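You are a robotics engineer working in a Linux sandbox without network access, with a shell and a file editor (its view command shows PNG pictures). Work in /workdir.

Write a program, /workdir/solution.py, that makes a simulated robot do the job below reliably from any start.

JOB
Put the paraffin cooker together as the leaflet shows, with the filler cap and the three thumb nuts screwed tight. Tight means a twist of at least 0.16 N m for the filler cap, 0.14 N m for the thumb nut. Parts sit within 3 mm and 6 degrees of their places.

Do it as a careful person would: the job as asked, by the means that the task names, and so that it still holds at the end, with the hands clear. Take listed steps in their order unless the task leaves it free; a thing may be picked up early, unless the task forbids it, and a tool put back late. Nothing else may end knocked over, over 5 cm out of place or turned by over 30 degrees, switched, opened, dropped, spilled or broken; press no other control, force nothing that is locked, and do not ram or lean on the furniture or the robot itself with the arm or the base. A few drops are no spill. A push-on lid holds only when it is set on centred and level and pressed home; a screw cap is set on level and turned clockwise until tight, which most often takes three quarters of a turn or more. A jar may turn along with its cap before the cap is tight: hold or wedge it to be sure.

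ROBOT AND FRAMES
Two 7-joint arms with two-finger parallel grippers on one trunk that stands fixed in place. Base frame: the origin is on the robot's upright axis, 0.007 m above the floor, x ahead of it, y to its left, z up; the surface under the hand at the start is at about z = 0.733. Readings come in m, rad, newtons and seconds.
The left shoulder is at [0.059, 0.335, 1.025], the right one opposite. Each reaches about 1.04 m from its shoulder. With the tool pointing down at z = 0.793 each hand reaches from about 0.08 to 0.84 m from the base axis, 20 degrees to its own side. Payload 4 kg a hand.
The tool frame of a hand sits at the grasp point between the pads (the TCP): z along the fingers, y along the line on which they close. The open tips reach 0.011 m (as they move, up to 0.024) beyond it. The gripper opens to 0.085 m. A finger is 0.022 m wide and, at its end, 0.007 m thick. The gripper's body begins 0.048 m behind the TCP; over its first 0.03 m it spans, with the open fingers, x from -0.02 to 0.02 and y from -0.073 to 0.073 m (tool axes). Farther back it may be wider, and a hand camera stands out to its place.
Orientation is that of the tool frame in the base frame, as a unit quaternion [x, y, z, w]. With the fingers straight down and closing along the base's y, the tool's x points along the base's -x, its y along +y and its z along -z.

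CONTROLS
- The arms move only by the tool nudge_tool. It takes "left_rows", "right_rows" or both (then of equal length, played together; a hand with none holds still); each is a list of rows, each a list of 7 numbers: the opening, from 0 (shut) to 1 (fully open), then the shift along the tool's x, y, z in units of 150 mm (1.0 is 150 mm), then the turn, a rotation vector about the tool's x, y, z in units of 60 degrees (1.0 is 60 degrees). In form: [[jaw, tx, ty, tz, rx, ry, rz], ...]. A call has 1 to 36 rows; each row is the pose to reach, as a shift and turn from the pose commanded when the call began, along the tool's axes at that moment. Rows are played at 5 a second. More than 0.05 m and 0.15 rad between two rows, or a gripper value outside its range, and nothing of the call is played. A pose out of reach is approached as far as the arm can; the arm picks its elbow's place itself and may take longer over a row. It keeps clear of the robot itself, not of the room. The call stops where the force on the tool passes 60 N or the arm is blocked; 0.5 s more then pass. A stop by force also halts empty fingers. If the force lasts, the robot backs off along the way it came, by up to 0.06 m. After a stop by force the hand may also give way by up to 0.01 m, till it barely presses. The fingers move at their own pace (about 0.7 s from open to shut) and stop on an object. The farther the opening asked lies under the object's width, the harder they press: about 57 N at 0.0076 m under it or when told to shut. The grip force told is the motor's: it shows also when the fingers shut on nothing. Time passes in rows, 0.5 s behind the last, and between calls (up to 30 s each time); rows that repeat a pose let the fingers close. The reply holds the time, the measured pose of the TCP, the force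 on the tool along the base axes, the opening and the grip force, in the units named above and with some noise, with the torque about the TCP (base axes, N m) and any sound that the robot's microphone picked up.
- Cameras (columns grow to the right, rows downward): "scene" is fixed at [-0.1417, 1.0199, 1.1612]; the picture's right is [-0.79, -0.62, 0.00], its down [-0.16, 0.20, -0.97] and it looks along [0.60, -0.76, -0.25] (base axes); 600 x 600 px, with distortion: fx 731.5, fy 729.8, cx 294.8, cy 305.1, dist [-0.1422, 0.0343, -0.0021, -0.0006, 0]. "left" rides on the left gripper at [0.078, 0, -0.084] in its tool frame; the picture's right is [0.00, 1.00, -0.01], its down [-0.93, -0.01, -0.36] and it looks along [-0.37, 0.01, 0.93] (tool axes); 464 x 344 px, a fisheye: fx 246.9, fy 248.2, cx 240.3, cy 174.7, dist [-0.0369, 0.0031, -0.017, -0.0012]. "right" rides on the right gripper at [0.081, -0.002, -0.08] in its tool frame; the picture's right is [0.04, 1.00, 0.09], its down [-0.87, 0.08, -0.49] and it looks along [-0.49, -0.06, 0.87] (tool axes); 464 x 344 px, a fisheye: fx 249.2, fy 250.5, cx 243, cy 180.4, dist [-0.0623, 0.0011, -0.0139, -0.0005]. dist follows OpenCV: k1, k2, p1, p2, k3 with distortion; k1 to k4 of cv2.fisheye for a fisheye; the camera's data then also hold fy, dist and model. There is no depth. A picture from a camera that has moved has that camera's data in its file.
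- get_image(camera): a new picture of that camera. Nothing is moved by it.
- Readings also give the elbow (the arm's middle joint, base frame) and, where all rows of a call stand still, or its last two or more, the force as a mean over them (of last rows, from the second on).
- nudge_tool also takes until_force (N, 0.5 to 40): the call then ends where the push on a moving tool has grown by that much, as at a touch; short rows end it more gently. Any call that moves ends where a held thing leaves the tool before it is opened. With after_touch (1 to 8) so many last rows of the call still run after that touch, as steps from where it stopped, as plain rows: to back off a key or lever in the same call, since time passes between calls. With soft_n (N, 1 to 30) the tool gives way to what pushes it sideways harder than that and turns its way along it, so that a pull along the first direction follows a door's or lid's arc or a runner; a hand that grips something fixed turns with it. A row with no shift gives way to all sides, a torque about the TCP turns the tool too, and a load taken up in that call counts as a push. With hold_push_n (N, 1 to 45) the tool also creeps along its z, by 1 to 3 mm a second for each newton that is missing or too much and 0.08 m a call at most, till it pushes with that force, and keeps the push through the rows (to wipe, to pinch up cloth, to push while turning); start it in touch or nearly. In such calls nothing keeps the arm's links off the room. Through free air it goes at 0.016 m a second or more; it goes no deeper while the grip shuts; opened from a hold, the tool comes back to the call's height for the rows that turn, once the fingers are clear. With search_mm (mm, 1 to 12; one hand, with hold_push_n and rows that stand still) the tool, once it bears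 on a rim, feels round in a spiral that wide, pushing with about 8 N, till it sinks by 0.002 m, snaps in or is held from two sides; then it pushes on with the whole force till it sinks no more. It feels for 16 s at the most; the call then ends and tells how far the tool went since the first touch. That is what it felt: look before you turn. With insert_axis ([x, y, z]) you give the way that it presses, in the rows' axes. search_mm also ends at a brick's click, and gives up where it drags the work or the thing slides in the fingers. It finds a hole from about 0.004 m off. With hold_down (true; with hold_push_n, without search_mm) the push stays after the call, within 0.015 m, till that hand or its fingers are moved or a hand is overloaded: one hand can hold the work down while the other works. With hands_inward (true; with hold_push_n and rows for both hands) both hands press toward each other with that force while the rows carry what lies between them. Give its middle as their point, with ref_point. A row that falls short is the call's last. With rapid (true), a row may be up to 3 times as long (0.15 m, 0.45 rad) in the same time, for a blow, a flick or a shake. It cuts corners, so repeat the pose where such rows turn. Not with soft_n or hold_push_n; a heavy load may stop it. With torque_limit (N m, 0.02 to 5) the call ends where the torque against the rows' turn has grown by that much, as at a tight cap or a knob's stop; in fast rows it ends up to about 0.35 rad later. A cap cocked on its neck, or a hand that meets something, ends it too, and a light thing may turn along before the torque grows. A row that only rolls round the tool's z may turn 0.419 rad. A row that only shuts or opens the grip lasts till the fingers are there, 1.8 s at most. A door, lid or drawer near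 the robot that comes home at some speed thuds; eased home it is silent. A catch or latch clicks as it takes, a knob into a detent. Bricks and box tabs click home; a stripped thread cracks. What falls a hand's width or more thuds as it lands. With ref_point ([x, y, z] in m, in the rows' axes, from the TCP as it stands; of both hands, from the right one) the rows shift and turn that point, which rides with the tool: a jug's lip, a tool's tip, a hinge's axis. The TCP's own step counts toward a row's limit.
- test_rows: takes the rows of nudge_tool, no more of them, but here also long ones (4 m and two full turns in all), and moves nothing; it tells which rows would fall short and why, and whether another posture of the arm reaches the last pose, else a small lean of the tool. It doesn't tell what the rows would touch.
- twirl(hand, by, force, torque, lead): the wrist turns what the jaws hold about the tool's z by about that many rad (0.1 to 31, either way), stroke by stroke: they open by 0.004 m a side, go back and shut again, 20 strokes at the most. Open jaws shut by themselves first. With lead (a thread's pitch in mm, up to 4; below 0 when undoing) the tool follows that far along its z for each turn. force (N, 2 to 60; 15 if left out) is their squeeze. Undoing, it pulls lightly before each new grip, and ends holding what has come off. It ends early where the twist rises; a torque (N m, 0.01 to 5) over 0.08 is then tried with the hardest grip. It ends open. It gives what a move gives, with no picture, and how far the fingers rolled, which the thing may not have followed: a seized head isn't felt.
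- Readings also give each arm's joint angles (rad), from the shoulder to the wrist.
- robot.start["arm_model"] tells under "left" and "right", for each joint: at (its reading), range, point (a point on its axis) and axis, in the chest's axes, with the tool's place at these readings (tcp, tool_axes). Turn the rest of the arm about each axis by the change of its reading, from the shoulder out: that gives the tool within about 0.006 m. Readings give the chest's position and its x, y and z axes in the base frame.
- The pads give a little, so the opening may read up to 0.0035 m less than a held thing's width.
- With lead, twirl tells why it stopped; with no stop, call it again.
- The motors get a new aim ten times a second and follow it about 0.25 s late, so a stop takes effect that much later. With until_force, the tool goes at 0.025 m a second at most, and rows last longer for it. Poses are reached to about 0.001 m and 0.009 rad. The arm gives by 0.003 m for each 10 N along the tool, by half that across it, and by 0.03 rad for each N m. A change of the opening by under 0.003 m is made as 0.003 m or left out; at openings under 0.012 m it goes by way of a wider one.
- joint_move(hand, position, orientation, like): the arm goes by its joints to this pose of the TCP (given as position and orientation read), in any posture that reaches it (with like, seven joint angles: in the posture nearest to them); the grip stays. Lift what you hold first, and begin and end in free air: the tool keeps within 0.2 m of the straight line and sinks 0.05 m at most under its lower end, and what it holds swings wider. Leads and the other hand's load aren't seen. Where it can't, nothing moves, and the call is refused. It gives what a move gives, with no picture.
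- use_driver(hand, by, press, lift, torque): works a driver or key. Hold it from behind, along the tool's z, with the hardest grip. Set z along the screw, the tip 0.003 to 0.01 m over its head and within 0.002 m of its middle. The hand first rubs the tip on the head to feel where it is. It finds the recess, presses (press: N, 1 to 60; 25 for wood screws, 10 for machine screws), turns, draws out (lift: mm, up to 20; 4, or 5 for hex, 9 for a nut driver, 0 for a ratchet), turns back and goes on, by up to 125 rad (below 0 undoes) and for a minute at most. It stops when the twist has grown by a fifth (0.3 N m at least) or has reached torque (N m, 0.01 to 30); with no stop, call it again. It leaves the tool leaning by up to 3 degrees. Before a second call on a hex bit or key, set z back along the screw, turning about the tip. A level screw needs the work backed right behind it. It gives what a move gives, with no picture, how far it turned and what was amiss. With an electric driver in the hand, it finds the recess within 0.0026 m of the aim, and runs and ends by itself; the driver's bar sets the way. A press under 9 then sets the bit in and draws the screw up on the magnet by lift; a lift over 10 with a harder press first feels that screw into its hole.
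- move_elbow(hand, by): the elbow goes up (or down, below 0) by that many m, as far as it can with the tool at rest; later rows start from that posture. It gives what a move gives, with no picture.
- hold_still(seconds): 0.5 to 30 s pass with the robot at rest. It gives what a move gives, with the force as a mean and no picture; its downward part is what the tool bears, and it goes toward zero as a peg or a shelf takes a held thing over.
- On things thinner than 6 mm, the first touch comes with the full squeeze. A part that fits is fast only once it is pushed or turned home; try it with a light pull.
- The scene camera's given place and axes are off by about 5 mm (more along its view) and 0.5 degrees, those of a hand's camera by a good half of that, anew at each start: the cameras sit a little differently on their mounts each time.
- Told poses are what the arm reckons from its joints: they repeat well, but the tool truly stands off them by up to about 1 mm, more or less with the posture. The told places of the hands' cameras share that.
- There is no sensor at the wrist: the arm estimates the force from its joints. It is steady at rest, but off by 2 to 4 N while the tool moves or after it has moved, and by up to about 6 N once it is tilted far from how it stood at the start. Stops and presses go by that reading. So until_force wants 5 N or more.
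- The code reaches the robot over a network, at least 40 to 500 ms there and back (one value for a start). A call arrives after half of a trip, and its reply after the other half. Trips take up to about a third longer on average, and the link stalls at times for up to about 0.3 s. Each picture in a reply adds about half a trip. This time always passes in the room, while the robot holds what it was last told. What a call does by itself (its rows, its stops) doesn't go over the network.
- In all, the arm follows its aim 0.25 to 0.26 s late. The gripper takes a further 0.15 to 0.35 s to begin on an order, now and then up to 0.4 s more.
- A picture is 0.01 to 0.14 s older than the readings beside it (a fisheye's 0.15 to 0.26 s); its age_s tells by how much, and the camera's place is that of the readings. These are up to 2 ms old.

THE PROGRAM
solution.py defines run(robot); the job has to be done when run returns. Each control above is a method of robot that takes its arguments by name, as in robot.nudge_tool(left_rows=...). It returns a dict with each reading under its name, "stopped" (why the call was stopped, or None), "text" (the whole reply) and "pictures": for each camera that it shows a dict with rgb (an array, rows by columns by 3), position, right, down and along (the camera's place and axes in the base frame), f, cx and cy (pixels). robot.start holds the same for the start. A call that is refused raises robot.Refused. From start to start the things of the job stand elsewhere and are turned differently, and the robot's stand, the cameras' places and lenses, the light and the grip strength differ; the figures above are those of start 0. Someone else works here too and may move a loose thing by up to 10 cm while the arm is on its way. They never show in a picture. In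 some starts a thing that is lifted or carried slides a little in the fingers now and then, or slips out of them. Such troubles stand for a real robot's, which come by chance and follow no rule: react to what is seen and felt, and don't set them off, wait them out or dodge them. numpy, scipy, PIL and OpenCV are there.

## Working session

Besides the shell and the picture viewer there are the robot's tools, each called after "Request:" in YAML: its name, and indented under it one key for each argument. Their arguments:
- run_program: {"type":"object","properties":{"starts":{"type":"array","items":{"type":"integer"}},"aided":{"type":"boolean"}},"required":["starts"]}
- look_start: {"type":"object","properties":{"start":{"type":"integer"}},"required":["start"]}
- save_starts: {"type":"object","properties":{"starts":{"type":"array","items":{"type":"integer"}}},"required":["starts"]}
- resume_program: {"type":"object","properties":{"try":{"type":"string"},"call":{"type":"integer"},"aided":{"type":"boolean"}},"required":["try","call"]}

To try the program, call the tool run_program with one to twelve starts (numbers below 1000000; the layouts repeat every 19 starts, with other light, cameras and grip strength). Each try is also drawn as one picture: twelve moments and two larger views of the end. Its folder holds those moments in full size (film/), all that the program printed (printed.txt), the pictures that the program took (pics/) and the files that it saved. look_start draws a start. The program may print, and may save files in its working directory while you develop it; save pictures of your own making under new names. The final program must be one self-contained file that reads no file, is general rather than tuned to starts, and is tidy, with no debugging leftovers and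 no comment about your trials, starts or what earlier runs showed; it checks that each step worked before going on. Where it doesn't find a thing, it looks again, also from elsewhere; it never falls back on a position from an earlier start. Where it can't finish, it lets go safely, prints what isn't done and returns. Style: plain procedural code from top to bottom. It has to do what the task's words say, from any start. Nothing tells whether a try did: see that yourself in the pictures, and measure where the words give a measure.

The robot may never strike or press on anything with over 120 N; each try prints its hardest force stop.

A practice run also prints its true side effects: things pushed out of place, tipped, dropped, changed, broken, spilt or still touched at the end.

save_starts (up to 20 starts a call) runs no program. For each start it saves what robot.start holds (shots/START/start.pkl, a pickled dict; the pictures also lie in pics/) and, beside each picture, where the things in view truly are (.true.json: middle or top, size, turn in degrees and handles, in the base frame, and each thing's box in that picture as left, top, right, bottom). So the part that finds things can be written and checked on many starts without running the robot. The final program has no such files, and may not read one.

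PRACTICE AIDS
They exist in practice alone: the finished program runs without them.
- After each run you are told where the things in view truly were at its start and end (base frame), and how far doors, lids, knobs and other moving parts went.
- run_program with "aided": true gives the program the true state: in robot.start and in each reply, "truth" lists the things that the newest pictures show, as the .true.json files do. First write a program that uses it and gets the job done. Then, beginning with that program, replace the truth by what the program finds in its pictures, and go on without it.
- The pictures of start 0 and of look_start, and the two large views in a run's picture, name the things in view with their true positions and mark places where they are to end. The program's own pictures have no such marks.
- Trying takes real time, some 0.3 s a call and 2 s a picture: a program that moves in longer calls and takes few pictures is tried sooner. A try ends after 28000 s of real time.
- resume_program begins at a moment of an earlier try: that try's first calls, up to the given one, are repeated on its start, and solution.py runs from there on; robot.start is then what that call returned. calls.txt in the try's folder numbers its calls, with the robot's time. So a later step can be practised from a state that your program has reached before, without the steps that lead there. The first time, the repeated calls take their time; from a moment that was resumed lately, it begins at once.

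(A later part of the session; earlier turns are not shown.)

```bash
cd /workdir; ls runs | tail -14; wc -l dev/src/*.py; cat dev/src/a_motion.py
```

```text
019_start83
019_start85
020_start100
020_start101
020_start102
020_start103
020_start104
020_start106
020_start110
020_start113
020_start95
020_start96
020_start97
020_start99
  195 dev/src/a_motion.py
  214 dev/src/b_vision.py
  171 dev/src/c_shapes.py
  302 dev/src/d_plan.py
  269 dev/src/e_find.py
  262 dev/src/f_look.py
  340 dev/src/g_work.py
 1753 total
"""Puts the paraffin cooker together: cap, wicks, sleeves, chimney, spreader, spacers, stand, nuts."""
from types import SimpleNamespace

import cv2
import numpy as np
from scipy.spatial import KDTree
from scipy.spatial.transform import Rotation

HANDS = ("left", "right")
SIDE = {"left": 1.0, "right": -1.0}
OTHER = {"left": "right", "right": "left"}
UP = np.array([0.0, 0.0, 1.0])
FINGERS_DOWN = np.diag([1.0, -1.0, -1.0])
FULL_OPENING = 0.085
UPPER_ARM, FOREARM, WRIST_TO_TCP = 0.421, 0.314, 0.31
WRIST_REACH, WRIST_BEND, WRIST_ROLL = (0.27, 0.715), (0.3, 1.95), 2.4


class Trouble(Exception):
    """A step did not go as it should."""


# ---------------------------------------------------------------- geometry

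def norm(v):
    return float(np.linalg.norm(v))


def wrap(angle):
    return (angle + np.pi) % (2 * np.pi) - np.pi


def heading(angle):
    return np.array([np.cos(angle), np.sin(angle), 0.0])


def bearing(v):
    return float(np.arctan2(v[1], v[0]))


def turn(vector):
    return Rotation.from_rotvec(vector).as_matrix()


def frame(position=(0, 0, 0), rotation=np.eye(3)):
    pose = np.eye(4)
    pose[:3, :3], pose[:3, 3] = rotation, position
    return pose


def inverse(pose):
    return frame(-pose[:3, :3].T @ pose[:3, 3], pose[:3, :3].T)


def apply(pose, points):
    return np.asarray(points) @ pose[:3, :3].T + pose[:3, 3]


def shifted(pose, by):
    return frame(pose[:3, 3] + by, pose[:3, :3])


def difference(pose, other):
    """The distance and the angle between two poses."""
    return norm((pose - other)[:3, 3]), Rotation.from_matrix(pose[:3, :3] @ other[:3, :3].T).magnitude()


def upright(pose):
    return pose[2, 2] > 0.9


def lying(pose):
    return bool(abs(pose[2, 2]) <= 0.9)


def spun(angle):
    return frame(rotation=turn(angle * UP))


def attitude(yaw, lean=0.0):
    """Tool axes with the camera on the side of yaw and the fingers leaning out that way."""
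    return turn(yaw * UP) @ turn([0, -lean, 0]) @ FINGERS_DOWN


# ---------------------------------------------------------------- moving

def measured(job, hand):
    return frame(job.reply[hand + "_position"],
                 Rotation.from_quat(job.reply[hand + "_orientation"]).as_matrix())


def nearer_hand(point):
    return "left" if point[1] > 0 else "right"


def outward(job, hand, point):
    return bearing(point - job.shoulder[hand])


def wrist(pose):
    return apply(pose, [0, 0, -WRIST_TO_TCP])


def strain(job, hand, pose):
    """How hard a pose is for the arm: about 0 if easy, infinite if out of its reach."""
    span = wrist(pose) - job.shoulder[hand]
    length = norm(span)
    if not WRIST_REACH[0] < length < WRIST_REACH[1]:
        return np.inf
    slope = np.arcsin(span[2] / length) - np.arccos(
        (length ** 2 + FOREARM ** 2 - UPPER_ARM ** 2) / (2 * length * FOREARM))
    bend = np.arccos(pose[:3, 2] @ (np.cos(slope) * heading(bearing(span)) + np.sin(slope) * UP))
    roll = abs(angles(job, hand, pose)[2] - outward(job, hand, pose[:3, 3]))
    if not WRIST_BEND[0] < bend < WRIST_BEND[1] or roll > WRIST_ROLL:
        return np.inf
    return 0.1 * roll ** 2 + 20 * max(length - 0.67, 0.31 - length, 0) + max(bend - 1.7, 0.7 - bend, 0)


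def angles(job, hand, pose):
    """The tool's tilt off the vertical and its yaw, on the branch that the wrist can roll through."""
    axis = np.cross(-UP, pose[:3, 2])
    tilt = axis / (norm(axis) + 1e-12) * np.arctan2(norm(axis), -pose[2, 2])
    yaw = bearing(turn(-tilt) @ pose[:3, 0])
    middle = outward(job, hand, pose[:3, 3])
    return np.array([tilt[0], tilt[1], middle + wrap(yaw - middle)])


def line(job, hand, start, goal, step=0.04, twist=0.13):
    a, b = angles(job, hand, start), angles(job, hand, goal)
    shift = goal[:3, 3] - start[:3, 3]
    count = int(max(norm(shift) / step, (norm((b - a)[:2]) + abs((b - a)[2])) / twist)) + 1
    poses = []
    for t in np.arange(1, count + 1) / count:
        x, y, yaw = a + (b - a) * t
        poses.append(frame(start[:3, 3] + shift * t, turn([x, y, 0]) @ attitude(yaw)))
    return poses


def play(job, hand, poses, **options):
    """Sends poses as rows, counted from where the tool stands. Tells whether it got to the last."""
    for first in range(0, len(poses), 36):
        back = inverse(measured(job, hand))
        rows = []
        for pose in poses[first:first + 36]:
            step = back @ pose
            twist = Rotation.from_matrix(step[:3, :3]).as_rotvec()
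            rows.append([min(job.jaw[hand] / FULL_OPENING, 1), *step[:3, 3] / 0.15, *twist / (np.pi / 3)])
        job.reply = job.robot.nudge_tool(**{hand + "_rows": np.round(rows, 6).tolist()}, **options)
        part = job.held[hand]
        if part and ("left the tool" in (job.reply["stopped"] or "") or job.reply[hand + "_opening"] < 0.001):
            job.held[hand] = None
            job.dropped.add(part.kind)
            raise Trouble(f"the {part.kind} slipped out of the fingers")
        short, askew = difference(measured(job, hand), pose)
        if job.reply["stopped"] or short > 0.006 or askew > 0.06:
            return False
    return True


def move(job, hand, goal, step=0.04, rest=0, **options):
    return play(job, hand, line(job, hand, measured(job, hand), goal, step) + [goal] * rest, **options)


def rise(job, hand, by, step=0.015):
    move(job, hand, shifted(measured(job, hand), by * UP), step, rest=2)


def set_jaw(job, hand, opening):
    job.jaw[hand] = opening
    play(job, hand, [measured(job, hand)] * 2)
    return job.reply[hand + "_opening"]


def park_pose(hand):
    return frame([0.30, 0.62 * SIDE[hand], 1.08], attitude(0.85 * SIDE[hand]))


def swing(job, hand, goal):
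    """Goes by the joints to high over the goal, with the elbow up and the wrist unwound. Tells whether it could."""
    level = job.table + 0.34
    if measured(job, hand)[2, 3] < level - 0.02:
        rise(job, hand, level - measured(job, hand)[2, 3], step=0.04)
    if measured(job, hand)[2, 3] < level - 0.08:
        return False
    x, y, yaw = angles(job, hand, goal)
    stops = [frame(np.maximum(goal[:3, 3], (-1, -1, level)), turn([share * x, share * y, 0]) @ attitude(yaw))
             for share in (1, 0.7, 0.4, 0)]
    stop = min(stops, key=lambda pose: strain(job, hand, pose))
    try:
        job.reply = job.robot.joint_move(
            hand=hand, position=stop[:3, 3].tolist(), orientation=Rotation.from_matrix(stop[:3, :3]).as_quat().tolist(),
            like=[-SIDE[hand] * outward(job, hand, goal[:3, 3]), 0.2, 0.0, 1.6, 0.0, 1.4, 0.0])
    except job.robot.Refused:
        return False
    return True
```

```bash
cd /workdir; cat dev/src/d_plan.py
```

```text
# ---------------------------------------------------------------- planning

# Where each part is pinched, in mm: off its axis along x and y, the tips' height when it stands and when it lies,
# its width there, and how much wider the fingers open to let it go.
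GRIPS = {"cap": (0, 0, 3.0, 3.0, 28.0, 7), "wick": (0, 0, 20.0, 13.0, 12.2, 7),
         "narrow sleeve": (0, 0, 58.0, 48.0, 53.0, 7), "wide sleeve": (0, 47.3, 65.0, 62.0, 3.0, 4.5),
         "chimney": (0, 59.5, 69.0, 67.0, 3.0, 8), "spreader": (0, 0, 14.5, 14.5, 13.8, 7),
         "spacer": (0, 0, 68.0, 40.0, 14.2, 7), "stand": (54.0, 0, 11.0, 11.0, 5.3, 7),
         "nut": (0, 0, 3.5, 2.0, 22.6, 7), "tubes": (0, 0, 69.0, 69.0, 57.0, 17)}
PINCH_DEPTH, PICK_GAP, STROKE_GAP = 0.007, 0.014, 0.01
LEANS = (0.0, 0.15, 0.3, 0.45, 0.6, 0.75)
LYING_LEANS = (-0.45, -0.6, -0.75, 0.9, 1.05, 1.2, 1.35, 1.5)
ALL_LEANS = np.arange(-2.65, 2.8, 0.15)
NO_PLAN = (np.inf,)


def cheapest(plans):
    return min([NO_PLAN, *plans], key=lambda plan: plan[0])


def width(job, kind):
    return GRIPS[kind][4] * job.size / 1000


def release_width(job, kind):
    return width(job, kind) + GRIPS[kind][5] / 1000


def spins(kind):
    return np.radians(range(0, 360, {"stand": 120, "tubes": 30}.get(kind, 10)))


def sides(kind):
    return (1, -1) if GRIPS[kind][1] else (1,)


def grip_pose(job, kind, lean, side=1):
    """The tool's pose in the part's axes."""
    x, y, tips = np.array(GRIPS[kind][:3]) * job.size / 1000
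    pinch = (x, side * y, tips + PINCH_DEPTH * abs(np.cos(lean)) + 0.011 * abs(np.sin(lean)))
    return frame(pinch, attitude(np.pi, lean)) @ frame([0, 0, PINCH_DEPTH - tip_reach(width(job, kind))])


def obstacles(job, but=None, clutter=True):
    """Points on all that stands on the table."""
    points = [apply(job.tank, job.shapes["tank"].skin)] + [job.clutter] * clutter
    points += [apply(job.tank @ part.pose, job.shapes[part.kind].skin) for part in job.fitted if part is not but]
    points += [apply(part.pose, job.shapes[part.kind].skin) for part in job.loose if part is not but]
    return np.concatenate(points)


def hand_boxes(opening):
    return np.concatenate([finger_boxes(opening), WRIST_BOXES])


def clearance(points, pose, boxes, most=0.03):
    """The gap between points and boxes that are given in the axes of pose; square boxes count as round."""
    low, high = boxes[:, 0], boxes[:, 1]
    local = apply(inverse(pose), points)
    local = local[((local > low.min(axis=0) - most) & (local < high.max(axis=0) + most)).all(axis=1)]
    beyond = np.maximum(np.maximum(low - local[:, None], local[:, None] - high), 0)
    square = (boxes[..., 0] == boxes[..., 1]).all(axis=1)
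    beyond[:, square, 0] = np.maximum(np.hypot(local[:, :1], local[:, 1:2]) - high[square, 0], 0)
    beyond[:, square, 1] = 0
    return float(np.sqrt((beyond ** 2).sum(axis=2).min(initial=most ** 2)))


def lowest(pose, boxes):
    return pose[2, 3] + (boxes * pose[2, :3]).min(axis=1).sum(axis=1).min()


def costs(job, poses, opening, points, rise):
    """For each hand, how awkward it is to come down by rise to each of the poses.

    After setbacks chance has a say, so that a new attempt does not repeat the last.
    """
    boxes = hand_boxes(opening)
    result = np.array([[strain(job, hand, pose) + strain(job, hand, shifted(pose, rise * UP))
                        for pose in poses] for hand in HANDS])
    for i in np.flatnonzero(np.isfinite(result).any(axis=0)):
        gap = clearance(points, poses[i], boxes)
        free = gap > 0.0005 and lowest(poses[i], boxes) > job.table - 0.001
        result[:, i] += 0.008 / gap if free else np.inf
    return result + job.setbacks * job.chance.random(result.shape)


def tipped(job, kind, grip):
    """How a part stands in its seat till it is let go.

    No finger fits between the chimney and the wide sleeve, so the chimney is set down on its far edge
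    and then guided upright between the opened fingers.
    """
    if kind != "chimney":
        return np.eye(4)
    toward = heading(bearing(apply(grip, 0.018 * UP)))
    edge = -girth(job.shapes[kind]) * toward
    return frame(edge + 0.0006 * toward, turn(0.125 * np.cross(toward, UP))) @ frame(-edge)


def releases(job, kind, grip, goal):
    """The tool's poses that bring a part, held in this grip, to its goal."""
    if lying(goal):
        return [goal @ spun(-bearing(grip[:3, 2])) @ grip]
    stance = tipped(job, kind, grip) if goal[2, 3] > job.table + 0.03 else np.eye(4)
    return [goal @ spun(spin) @ stance @ grip for spin in spins(kind)]


def grips_on(job, part, lean, side):
    """The grips, in the part's axes, that have this lean and suit the way it stands or lies."""
    grips = [spun(spin) @ grip_pose(job, part.kind, lean, side) for spin in spins(part.kind)]
    if upright(part.pose):
        return grips
    floor = apply(part.pose, job.shapes[part.kind].skin)[:, 2].min() + 0.001
    pad = finger_boxes(width(job, part.kind))[1:2]
    base = part.pose @ frame(np.diff(GRIPS[part.kind][2:4]) * job.size / 1000 * UP)
    return [inverse(part.pose) @ shifted(pose, max(floor - lowest(pose, pad), 0) * UP)
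            for pose in base @ grips if abs(pose[2, 1]) < 0.09 and pose[2, 2] < -0.3]


def plan_transfer(job, part, goal, drop):
    """The cost, hand, part and grip that leave the most room both at the part and at its goal."""
    points, kind, best = obstacles(job, part), part.kind, NO_PLAN
    for lean in ALL_LEANS if lying(goal) else LEANS if upright(part.pose) else LYING_LEANS:
        for side in sides(kind):
            grips, slant = grips_on(job, part, lean, side), 3 * lean * upright(part.pose)
            if not grips or slant > best[0]:
                continue
            take = costs(job, part.pose @ grips, width(job, kind) + PICK_GAP, points, 0.11)
            give = costs(job, releases(job, kind, grips[0], shifted(goal, 0.003 * UP)),
                         release_width(job, kind), points, drop)
            for i, hand in enumerate(HANDS):
                total = take[i].min() + give[i].min() + slant + max(-SIDE[hand] * part.pose[1, 3], 0)
                if total < best[0]:
                    best = total, hand, part, grips[take[i].argmin()]
    return best


def plan_aside(job, part, step):
    """The cost, hand, part, grip and goal for moving a part to a bare spot from where it can go to its seat."""
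    shape, pose, plans = job.shapes[part.kind], part.pose, []
    room = np.minimum(job.spots[:, 2], gaps(job.spots, obstacles(job))) - max(girth(shape), height(shape) / 2)
    spots = job.spots[(room > 0.012) & (np.hypot(*job.spots[:, :2].T) < 0.95) & (job.spots[:, 1] * pose[1, 3] > -0.02)]
    stance = np.eye(4) if upright(pose) else on_its_side(shape)
    for x, y, _ in job.chance.permutation(np.tile(spots, (3, 1)))[:60]:
        goal = frame((x, y, job.table)) @ spun(job.chance.uniform(1.2, 2 * np.pi - 1.2)) @ stance
        cost, *plan = plan_transfer(job, part, goal, 0.06)
        if cost < cheapest(plans)[0]:
            part.pose = goal
            plans.append((cost + min(plan_transfer(job, part, job.tank @ step.seat, step.drop)[0], 20), *plan, goal))
            part.pose = pose
    return cheapest(plans)


def plan_push(job, part):
    """The cost, the hand and its first and last pose for pushing a part out of a corner with the shut fingers."""
    points, skin, plans = obstacles(job, part), apply(part.pose, job.shapes[part.kind].skin), []
    centre = np.append(middle(job, part)[:2], skin[:, 2].min())
    walls, pads = points[points[:, 2] > centre[2] + 0.004], finger_boxes(0)[1:3]
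    for angle in bearing(part.pose[:3, 2]) + np.radians(range(0, 360, 30)):
        way = heading(angle)
        room = [gaps(skin + by * way, walls).min() for by in (0, 0.025, 0.05)]
        if min(room) < room[0] - 0.003:
            continue
        behind = centre - (((centre - skin) @ way).max() + 0.017) * way
        firsts = [frame(behind + aside * np.cross(UP, way), attitude(angle + yaw, lean)) @ frame(-tip_reach(0) * UP)
                  for aside in (0, -0.006, 0.006) for yaw in np.radians(range(0, 360, 45)) for lean in (0, 0.35, 0.7, -0.4)]
        firsts = [shifted(pose, (centre[2] + 0.003 - lowest(pose, pads)) * UP) for pose in firsts]
        cost = sum(costs(job, [shifted(pose, by * way) for pose in firsts], 0, points, 0.08) for by in (0, 0.03, 0.06))
        i, j = np.unravel_index(cost.argmin(), cost.shape)
        plans.append((cost[i, j] / 3 + 0.2 / room[2], HANDS[i], firsts[j], shifted(firsts[j], 0.06 * way)))
    return cheapest(plans)


def safe_height(job, hand, pose, points, floor):
    """The least height of the tool, from that of the pose up, at which hand and load are in free air."""
    bodies = [(np.eye(4), hand_boxes(max(job.jaw[hand], job.reply[hand + "_opening"])))]
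    if job.held[hand]:
        shape = job.shapes[job.held[hand].kind]
        bodies.append((job.held[hand].pose, np.array([[shape.skin.min(axis=0), shape.skin.max(axis=0)]])))
    while any(lowest(pose @ at, boxes) < job.table + floor or clearance(points, pose @ at, boxes) < 0.015
              for at, boxes in bodies):
        pose = shifted(pose, 0.008 * UP)
    return pose[2, 3]


def route(job, hand, goal):
    """Poses that lead to the goal, or as low over it as is safe, rising over what stands in the way."""
    start = measured(job, hand)
    points = np.concatenate([obstacles(job), hand_points(job, OTHER[hand], measured(job, OTHER[hand]))])
    way = [start] + line(job, hand, start, goal, step=0.03)
    heights = np.array([safe_height(job, hand, pose, points, 0.11 if norm((pose - goal)[:2, 3]) > 0.05 else 0.055)
                        for pose in way])
    heights = np.minimum(np.maximum.accumulate(heights), np.maximum.accumulate(heights[::-1])[::-1])
    poses = [start]
    for i, pose in enumerate(way):
        raised = shifted(pose, (heights[max(i - 1, 0):i + 2].max() - pose[2, 3]) * UP)
        poses += line(job, hand, poses[-1], raised, twist=0.135) + [raised] * (i in (0, len(way) - 1))
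    return poses[1:] + poses[-1:]


def travel(job, hand, goal):
    """Goes to the goal by the straight route or, where the arm cannot follow that, first by the joints."""
    poses = route(job, hand, goal)
    if min(norm(wrist(pose) - job.shoulder[hand]) for pose in poses) > WRIST_REACH[0] - 0.02:
        if play(job, hand, poses):
            return
        if job.reply["stopped"]:
            raise Trouble(f"the {hand} arm met something on its way")
    swing(job, hand, goal)
    if not play(job, hand, route(job, hand, goal)):
        raise Trouble(f"the {hand} arm did not get where it should")


def park(job, hand):
    pose = park_pose(hand)
    if difference(measured(job, hand), pose)[0] > 0.04 and (job.held[OTHER[hand]] or not swing(job, hand, pose)):
        travel(job, hand, pose)
        swing(job, hand, pose)


def hand_points(job, hand, pose):
    """Points on the hand and along the forearm."""
    points = np.concatenate([corners(*box) for box in (*WRIST_BOXES, ((-0.02, -0.04, -0.04), (0.02, 0.04, 0.02)))])
    points = apply(pose, np.concatenate([points, (points[::2] + points[1::2]) / 2]))
    return np.concatenate([points, np.linspace(wrist(pose), (wrist(pose) + job.shoulder[hand]) / 2 + 0.2 * UP, 6)])


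def plan_stroke(job, hand, part, seat):
    """The longest clockwise run of grips, in the tank's axes, that the hand can turn a part through."""
    points, best = obstacles(job, part), []
    first = outward(job, hand, (job.tank @ seat)[:3, 3]) - bearing(-job.tank[:3, 0])
    for lean in LEANS:
        grips = [shifted(seat, 0.003 * UP) @ spun(first + spin) @ grip_pose(job, part.kind, lean)
                 for spin in np.arange(2.2, -2.25, -0.1)]
        cost = costs(job, job.tank @ grips, width(job, part.kind) + STROKE_GAP, points, 0.04)[HANDS.index(hand)]
        for count in range(len(grips), int(1.4 * len(best)) + 2, -1):
            sums = np.convolve(np.where(cost < 6, cost, 1e6), np.ones(count), "valid")
            if sums.min() < 1e6:
                best = grips[sums.argmin():][:count]
                break
    return best


def drawn_back(pose, share=1.0):
    return pose @ frame([0, 0, -0.07 * share])


def plan_hold(job, hand, sweep):
    """Where the hand can hold a rod or its spacer, well away from the other hand's sweep, and its cost."""
    covered = any(part.kind == "spacer" for part in job.fitted)
    holds = [frame(np.array([*rod, 100 if covered else 150]) * job.size / 1000,
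                   attitude(bearing(rod) + np.pi + aslant, lean)) @ frame([0, 0, -0.012])
             for rod in RODS for aslant in np.linspace(-1.8, 1.8, 13) for lean in (0.55, 0.8, 1.05, 1.3)]
    opening = (0.028 if covered else 0.02)
    points, boxes = obstacles(job), hand_boxes(opening)
    other = np.concatenate([hand_points(job, OTHER[hand], pose) for pose in sweep])
    best = np.inf, None, opening
    for hold in holds:
        pose = job.tank @ hold
        cost = strain(job, hand, pose) + strain(job, hand, shifted(drawn_back(pose), 0.1 * UP))
        if cost < best[0]:
            apart = clearance(other, pose, boxes, 0.12)
            gap = min(clearance(points, drawn_back(pose, share), boxes) for share in (0, 0.5, 1))
            cost += 0.01 / gap + 0.15 / apart if gap > 0.003 and apart > 0.03 else np.inf
            if cost < best[0]:
                best = cost, hold, opening
    return best


def plan_screwing(job, part, seat, angle):
    """The cost, the hand that turns and its grips, and where and how wide open the other takes hold."""
    plans, work = [NO_PLAN], 2 * angle + 15
    for hand in HANDS:
        stroke = plan_stroke(job, hand, part, seat)
        for grips in (stroke, stroke[:len(stroke) // 2], stroke[len(stroke) // 2:]):
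            if len(grips) > 5 and work / len(grips) < cheapest(plans)[0]:
                cost, *hold = plan_hold(job, OTHER[hand], job.tank @ (grips[::3] + grips[-1:]))
                plans.append((cost / 2 + work / len(grips), hand, grips, *hold))
    return cheapest(plans)


def plan_turning(job, angle):
    """The cost, the hand, the handle and the grip on it (in the tank's axes) for turning the tank where it stands.

    The fingers fit between the wick tubes like a spanner. Later the tight filler cap serves, but only
    clockwise, and in the end a fin of the stand.
    """
    fitted, plans = {part.kind: part for part in job.fitted}, []
    handles = {"tubes": "narrow sleeve" not in fitted, "cap": "wick" in fitted and angle < 0, "stand": "stand" in fitted}
    for kind in filter(handles.get, handles):
        base = shifted(fitted[kind].pose, 0.003 * UP) if kind in fitted else np.eye(4)
        points = obstacles(job, fitted.get(kind))
        for lean in LEANS[:3 if kind == "tubes" else 5]:
            grips = [base @ spun(spin) @ grip_pose(job, kind, lean) for spin in spins(kind)]
            cost = costs(job, job.tank @ grips, release_width(job, kind), points, 0.04) + 10 * (kind == "cap")
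            for i, j in np.argwhere(cost < np.inf):
                arc = [strain(job, HANDS[i], shifted(job.tank @ spun(share * angle) @ grips[j], 0.04 * UP))
                       for share in (0.25, 0.5, 0.75, 1)]
                plans.append((cost[i, j] + max(arc) + 6 * lean, HANDS[i], kind, grips[j]))
    return cheapest(plans)
```

```bash
cd /workdir; cat dev/src/g_work.py
```

```text
# ---------------------------------------------------------------- handling parts

def pick(job, hand, part, grip):
    """Looks at a loose part from close by, takes it in this grip and lifts it."""
    park(job, OTHER[hand])
    job.jaw[hand] = width(job, part.kind) + PICK_GAP
    check_around(job, hand, middle(job, part))
    stations = overhead(job, hand, middle(job, part), 0.15), shifted(part.pose @ grip, 0.02 * UP)
    views = [look_from(job, hand, pose) for pose in stations]
    see_loose(job, part, views)
    for up in (0.012, 0):
        if not move(job, hand, shifted(part.pose @ grip, up * UP), step=0.005, rest=2 * (up == 0), until_force=10):
            break
    if difference(measured(job, hand), part.pose @ grip)[0] > 0.0025:
        raise Trouble(f"the fingers met something beside the {part.kind}")
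    views.append(snapshot(job, hand))
    see_loose(job, part, views)
    close_on(job, hand, width(job, part.kind), part.kind)
    job.loose = [other for other in job.loose if other is not part]
    job.held[hand], part.home, part.taken = part, part.pose, measured(job, hand)
    held = inverse(tool_at(job, views[-1])) @ part.pose
    square_to_pads = turn(np.cross(held[:3, 2], held[:3, 2] * (1, 0, 1)))
    part.pose = frame((held[0, 3], inverse(grip)[1, 3], held[2, 3]), square_to_pads @ held[:3, :3])
    rise(job, hand, 0.025, step=0.01)
    if not see_held(job, hand, snapshot(job, hand)) or lying(part.home):
        inspect(job, hand)


def release(job, hand):
    part, job.held[hand] = job.held[hand], None
    set_jaw(job, hand, release_width(job, part.kind))
    return part


def lower(job, hand, goal):
    """Lowers the tool toward the goal till it bears on something. Tells how far above the goal that is."""
    above = (measured(job, hand) - goal)[2, 3]
    for up in [up for up in (0.03, 0.012) if up < above - 0.012] + [-0.005]:
        if not move(job, hand, shifted(goal, up * UP), step=0.005 if up > 0 else 0.002, until_force=7):
            break
    return (measured(job, hand) - goal)[2, 3]


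def best_release(job, hand, goal, drop):
    """Which of the tool's poses for letting the held part go at its goal is the least awkward."""
    part = job.held[hand]
    poses = releases(job, part.kind, inverse(part.pose), shifted(goal, 0.004 * UP))
    cost = costs(job, poses, release_width(job, part.kind), obstacles(job), drop - 0.01)[HANDS.index(hand)]
    if cost.min() == np.inf:
        raise Trouble(f"the hand has no room to put the {part.kind} down")
    return cost.argmin()


def put(job, hand, step):
    """Carries the held part over its seat, lines it up by sight and lowers it in."""
    part, inspected = job.held[hand], False

    def goal(up):
        return shifted(releases(job, part.kind, inverse(part.pose), job.tank @ step.seat)[best], up * UP)

    for offset in ((0, 0, 0),) * 3 + ((1, 0, 0), (-1, 0, 0), (0, 1, 0), (0, -1, 0)):
        best = best_release(job, hand, job.tank @ step.seat, step.drop)
        view = look_from(job, hand, goal(step.mouth + 0.02))
        steady = see_held(job, hand, view)
        if not see_tank(job, hand, [view]):
            seek_tank(job, hand)
            continue
        move(job, hand, goal(step.mouth + 0.012), step=0.015, rest=2)
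        view = snapshot(job, hand)
        see_tank(job, hand, [view])
        if see_held(job, hand, view) or steady or inspected:
            aside = frame(0.0012 * np.array(offset))
            for up in (0.008, 0.005, 0.003):
                move(job, hand, aside @ goal(step.mouth + up))
            if any(lower(job, hand, aside @ goal(0)) < step.slack for _ in range(2)):
                release(job, hand)
                if part.kind == "chimney":
                    rim = heading(bearing(apply(measured(job, hand), 0.018 * UP) - job.tank[:3, 3]))
                    move(job, hand, shifted(measured(job, hand), 0.011 * rim + 0.002 * UP), step=0.002, rest=2)
                return
            move(job, hand, aside @ goal(step.mouth + 0.012), step=0.015, rest=2)
        if not any(offset):
            inspect(job, hand)
            inspected = True
    raise Trouble(f"the {part.kind} does not go into its place")


def look_at_seat(job, hand, kind, seat):
    """The pose of a part that sits in a seat or askew on it; None if the seat is empty."""
    shape, spot = job.shapes[kind], apply(job.tank @ seat, height(job.shapes[kind]) * UP)
    park(job, OTHER[hand])
    travel(job, hand, measured(job, hand))
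    job.jaw[hand] = 0.06
    views = [look_from(job, hand, pose) for pose in round_about(job, hand, spot + 0.045 * UP, (-0.9, 0.9))]
    if not see_tank(job, hand, views):
        seek_tank(job, hand)
    seat, least = job.tank @ seat, LEAST_SUPPORT[kind]
    blockers = placed_shape(cooker_shape(job, but=kind if kind in THREADS else None), job.tank).solids
    if kind == "wick":
        pose, matches = locate(job, views, shape, seat, (0.0005, 0.0005, 0.001, 0.02, 0.02, 0), (2, 1.5), blockers)
        mouth = make_shape("mouth", job.size, rings=[(0, 0, 4.05, 17.0)])
        return pose if support(matches) > max(0.9 * least, borne_out(job, views, mouth, seat, blockers)) else None
    tries = []
    for by in (np.zeros(6), *((0.005, 0.005, 0.008, 0.08, 0.08, 0.04) * job.chance.normal(size=(120, 6)))):
        guess = nudged(seat, (*by[:2], abs(by[2]), *by[3:]))
        pose, matches = locate(job, views, shape, guess, (0.002, 0.002, 0.003, 0.03, 0.03, 0.01), (6, 4, 3, 2, 1.5), blockers)
        tries.append((support(matches), pose))
        if tries[0][0] > max(1.25 * least, 0.45):
            break
    score, pose = max(tries, key=lambda result: result[0])
    return pose if score > 1.1 * least else None


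def in_place(job, pose, seat, above=0.0025):
    if pose is None:
        return False
    off = inverse(job.tank @ seat) @ pose
    return norm(off[:2, 3]) < 0.0045 and -0.005 < off[2, 3] < above and off[2, 2] > np.cos(0.07)


def close_on(job, hand, grasp, name):
    if abs(set_jaw(job, hand, 0) - grasp) > 0.003:
        raise Trouble(f"the fingers did not close on the {name}")


def reach_cooker(job, hand, grip, away):
    """Brings the open hand to a grip that is given in the tank's axes, by sight, from this far away."""
    travel(job, hand, shifted(job.tank @ grip, away))
    for share, step in ((1, 0.015), (0, 0.005)):
        if not see_tank(job, hand, [snapshot(job, hand)]):
            raise Trouble("the tank is no longer where it was")
        if not move(job, hand, shifted(job.tank @ grip, share * away), step, rest=2, until_force=12):
            raise Trouble("the fingers met something on the cooker")


def turn_tank(job, angle):
    _, hand, handle, grip = plan_turning(job, angle)
    park(job, OTHER[hand])
    job.jaw[hand] = release_width(job, handle)
    reach_cooker(job, hand, grip, 0.04 * UP)
    set_jaw(job, hand, width(job, handle) if handle == "tubes" else 0)
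    arc = np.linspace(0, angle, int(abs(angle) / 0.07))
    play(job, hand, [job.tank @ spun(share) @ grip for share in (*arc, angle, angle)])
    job.tank = job.tank @ spun(bearing((inverse(job.tank) @ measured(job, hand) @ inverse(grip))[:3, 0]))
    set_jaw(job, hand, release_width(job, handle))
    rise(job, hand, 0.04, step=0.008)
    if not see_tank(job, hand, [snapshot(job, hand)]):
        seek_tank(job, hand)


def arranged(job, planner):
    """The planner's plan, after turning the tank if that makes the work much easier."""
    plan, tank = planner(), job.tank
    best = plan[0], 0
    for angle in np.radians((30, -30, 60, -60, 90, -90, 120, -120)):
        cost = 3 + abs(angle) / 2
        if cost + 3 < best[0] and plan_turning(job, angle)[0] < np.inf:
            job.tank = tank @ spun(angle)
            best = min(best, (cost + planner()[0], angle), key=lambda option: option[0])
            job.tank = tank
    if best[1]:
        turn_tank(job, best[1])
        plan = planner()
    return plan


def screw(job, part, step):
    """Turns a cap or nut down with one hand, stroke by stroke, while the other holds the cooker."""
    lead, needed = THREADS[part.kind]
    seat = shifted(step.seat, -job.size * lead * needed * UP)
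    cost, *plan = arranged(job, lambda: plan_screwing(job, part, seat, needed))
    if cost == np.inf:
        raise Trouble(f"the hands have no room to screw the {part.kind} on")
    hand, grips, hold, opening = plan
    holder, wide = OTHER[hand], width(job, part.kind) + STROKE_GAP
    park(job, hand)
    job.jaw[holder] = opening
    reach_cooker(job, holder, hold, (drawn_back(job.tank @ hold) - job.tank @ hold)[:3, 3])
    close_on(job, holder, opening - PICK_GAP, "cooker")
    job.jaw[hand] = wide
    reach_cooker(job, hand, grips[0], 0.025 * UP)
    poses, turned, stiff = list(job.tank @ grips), 0.0, 0
    while stiff < 3 and turned < 1.5 * needed + 8:
        close_on(job, hand, width(job, part.kind), part.kind)
        play(job, hand, poses[:0:-3][::-1], rapid=True, torque_limit=TWIST)
        reached = int(np.argmin([difference(measured(job, hand), pose)[1] for pose in poses]))
        stiff = stiff + 1 if "torque" in (job.reply["stopped"] or "") and reached < 12 else 0
        turned += 0.1 * reached
        job.jaw[hand] = wide
        play(job, hand, [measured(job, hand)] + poses[:reached:3][::-1], rapid=True)
    part.pose = seat
    rise(job, hand, 0.03)
    set_jaw(job, holder, opening)
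    move(job, holder, drawn_back(measured(job, holder)), step=0.02)
    above = 0.003 if job.setbacks else 0.0008
    if not in_place(job, look_at_seat(job, hand, part.kind, seat), seat, above):
        raise Trouble(f"the {part.kind} is not screwed home")


# ---------------------------------------------------------------- the job

# In the leaflet's order: the part, its places on the tank, and the heights of its seat and of the way in (mm).
LEAFLET = (("cap", [(NECK_CIRCLE, 0)], 63.3, 72.2), ("wick", TUBES, 63.0, TUBE_TOP),
           ("narrow sleeve", [(0, 0)], TANK_TOP, 102.0), ("wide sleeve", [(0, 0)], TANK_TOP, 141.5),
           ("chimney", [(0, 0)], TANK_TOP, 141.5), ("spreader", [(0, 0)], 133.7, 141.5),
           ("spacer", RODS, TANK_TOP, ROD_TOP), ("stand", [(0, 0)], 148.2, ROD_TOP), ("nut", RODS, 162.2, ROD_TOP))
# The lead (m a radian) and the turn (rad) that about takes a thread home.
THREADS = {"cap": (0.00052, 4.5), "nut": (0.000145, 45.0)}
TWIST, ATTEMPTS = 0.35, 6


def make_steps(job):
    unit = job.size / 1000
    return [SimpleNamespace(kind=kind, seat=frame(unit * np.array([x, y, z])), mouth=unit * (mouth - z),
                            drop=unit * (max(mouth + 40, ROD_TOP + 30) - z), slack=0.007 if kind == "wick" else 0.004)
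            for kind, places, z, mouth in LEAFLET for x, y in places]


def set_down(job, hand, goal):
    travel(job, hand, goal)
    lower(job, hand, goal)
    part = release(job, hand)
    part.pose = measured(job, hand) @ part.pose
    job.loose.append(part)


def let_go(job):
    """Puts back what the hands hold and draws them away."""
    for hand in HANDS:
        if job.jaw[hand] == 0 and not job.held[hand]:
            set_jaw(job, hand, job.reply[hand + "_opening"] + STROKE_GAP)
            if measured(job, hand)[2, 2] > -0.65:
                move(job, hand, drawn_back(measured(job, hand)), step=0.02)
    for hand in sorted(HANDS, key=lambda hand: (bool(job.held[hand]), -measured(job, hand)[2, 3])):
        part = job.held[hand]
        if part:
            set_down(job, hand, shifted(part.taken, (part.home - part.taken @ part.pose)[:3, 3]))
        park(job, hand)


def set_aside(job, hand, part, grip, goal):
    pick(job, hand, part, grip)
    set_down(job, hand, releases(job, part.kind, inverse(part.pose), goal)[best_release(job, hand, goal, 0.06)])
    park(job, hand)


def free(job, part):
    """Makes a part easier to get at: lays it out anew, or moves its neighbour away, or pushes it into the open."""
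    skin = apply(part.pose, job.shapes[part.kind].skin)
    near = [(gaps(apply(other.pose, job.shapes[other.kind].skin), skin).min(), other) for other in job.loose]
    for gap, other in sorted(near, key=lambda pair: pair[0]):
        step = next(step for step in make_steps(job)[len(job.fitted):] if step.kind == other.kind)
        cost, *plan = plan_aside(job, other, step) if gap < 0.045 else NO_PLAN
        if cost < np.inf:
            return set_aside(job, *plan)
    cost, *plan = plan_push(job, part)
    if cost < np.inf:
        hand, first, last = plan
        park(job, OTHER[hand])
        travel(job, hand, first)
        job.jaw[hand] = 0.001
        if move(job, hand, first, step=0.005, until_force=8):
            move(job, hand, last, step=0.003, until_force=10)
    raise Trouble(f"no hand gets at the {part.kind} as it lay")


def get_at(job, step):
    """The hand, the part and the grip for a step, after making room if need be."""
    for _ in range(4):
        parts = [part for part in job.loose if part.kind == step.kind]
        if not parts:
            raise Trouble(f"no {step.kind} is to be seen")
        cost, *plan = arranged(job, lambda: cheapest(
            plan_transfer(job, part, job.tank @ step.seat, step.drop) for part in parts))
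        if cost < np.inf:
            return plan
        free(job, parts[job.setbacks % len(parts)])
    raise Trouble(f"no hand gets at the {step.kind}")


def fit_part(job, step):
    """Brings a part of the step's kind to its seat, unless one has dropped into it."""
    pose = None
    if job.setbacks and missing(job, step.kind):
        pose = look_at_seat(job, nearer_hand(job.tank[:3, 3]), step.kind, step.seat)
    if not in_place(job, pose, step.seat):
        if pose is not None:
            job.loose.append(SimpleNamespace(kind=step.kind, pose=pose))
        hand, part, grip = get_at(job, step)
        pick(job, hand, part, grip)
        put(job, hand, step)
        if not in_place(job, look_at_seat(job, hand, step.kind, step.seat), step.seat):
            raise Trouble(f"the {step.kind} does not sit in its place")
    job.fitted.append(SimpleNamespace(kind=step.kind, pose=step.seat))


def persist(job, action, *arguments):
    """Does a thing; after trouble it lets go, looks at everything anew and tries again."""
    for job.setbacks in range(ATTEMPTS):
        try:
            if job.setbacks or not job.calibrated:
                let_go(job)
                take_stock(job)
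            return action(job, *arguments)
        except (Trouble, job.robot.Refused) as trouble:
            print(f"Trouble: {trouble}.")
    raise Trouble("trying again did not help")


def new_job(robot):
    start = robot.start
    return SimpleNamespace(
        robot=robot, reply=start, size=1.0, shapes=make_shapes(1.0), table=np.mean(TABLE_LEVELS), calibrated=False,
        tank=frame(), loose=[], fitted=[], clutter=np.zeros((0, 3)), spots=np.zeros((0, 3)), mount={},
        setbacks=0, dropped=set(), chance=np.random.default_rng(0),
        fix={hand: np.eye(4) for hand in HANDS}, held={hand: None for hand in HANDS},
        jaw={hand: start[hand + "_opening"] for hand in HANDS},
        shoulder={hand: np.add(start["chest position"], start["arm_model"][hand]["point"][1]) for hand in HANDS})


def assemble(job):
    for step in persist(job, make_steps)[len(job.fitted):]:
        persist(job, fit_part, step)
        if step.kind in THREADS:
            persist(job, screw, job.fitted[-1], step)


def run(robot):
    job = new_job(robot)
    try:
        assemble(job)
    except Trouble as trouble:
        print(f"Stopped: {trouble}. Not done:", ", ".join(step.kind for step in make_steps(job)[len(job.fitted):]))
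    for _ in range(ATTEMPTS):
        try:
            return let_go(job)
        except (Trouble, robot.Refused) as trouble:
            print(f"Trouble: {trouble}.")
```

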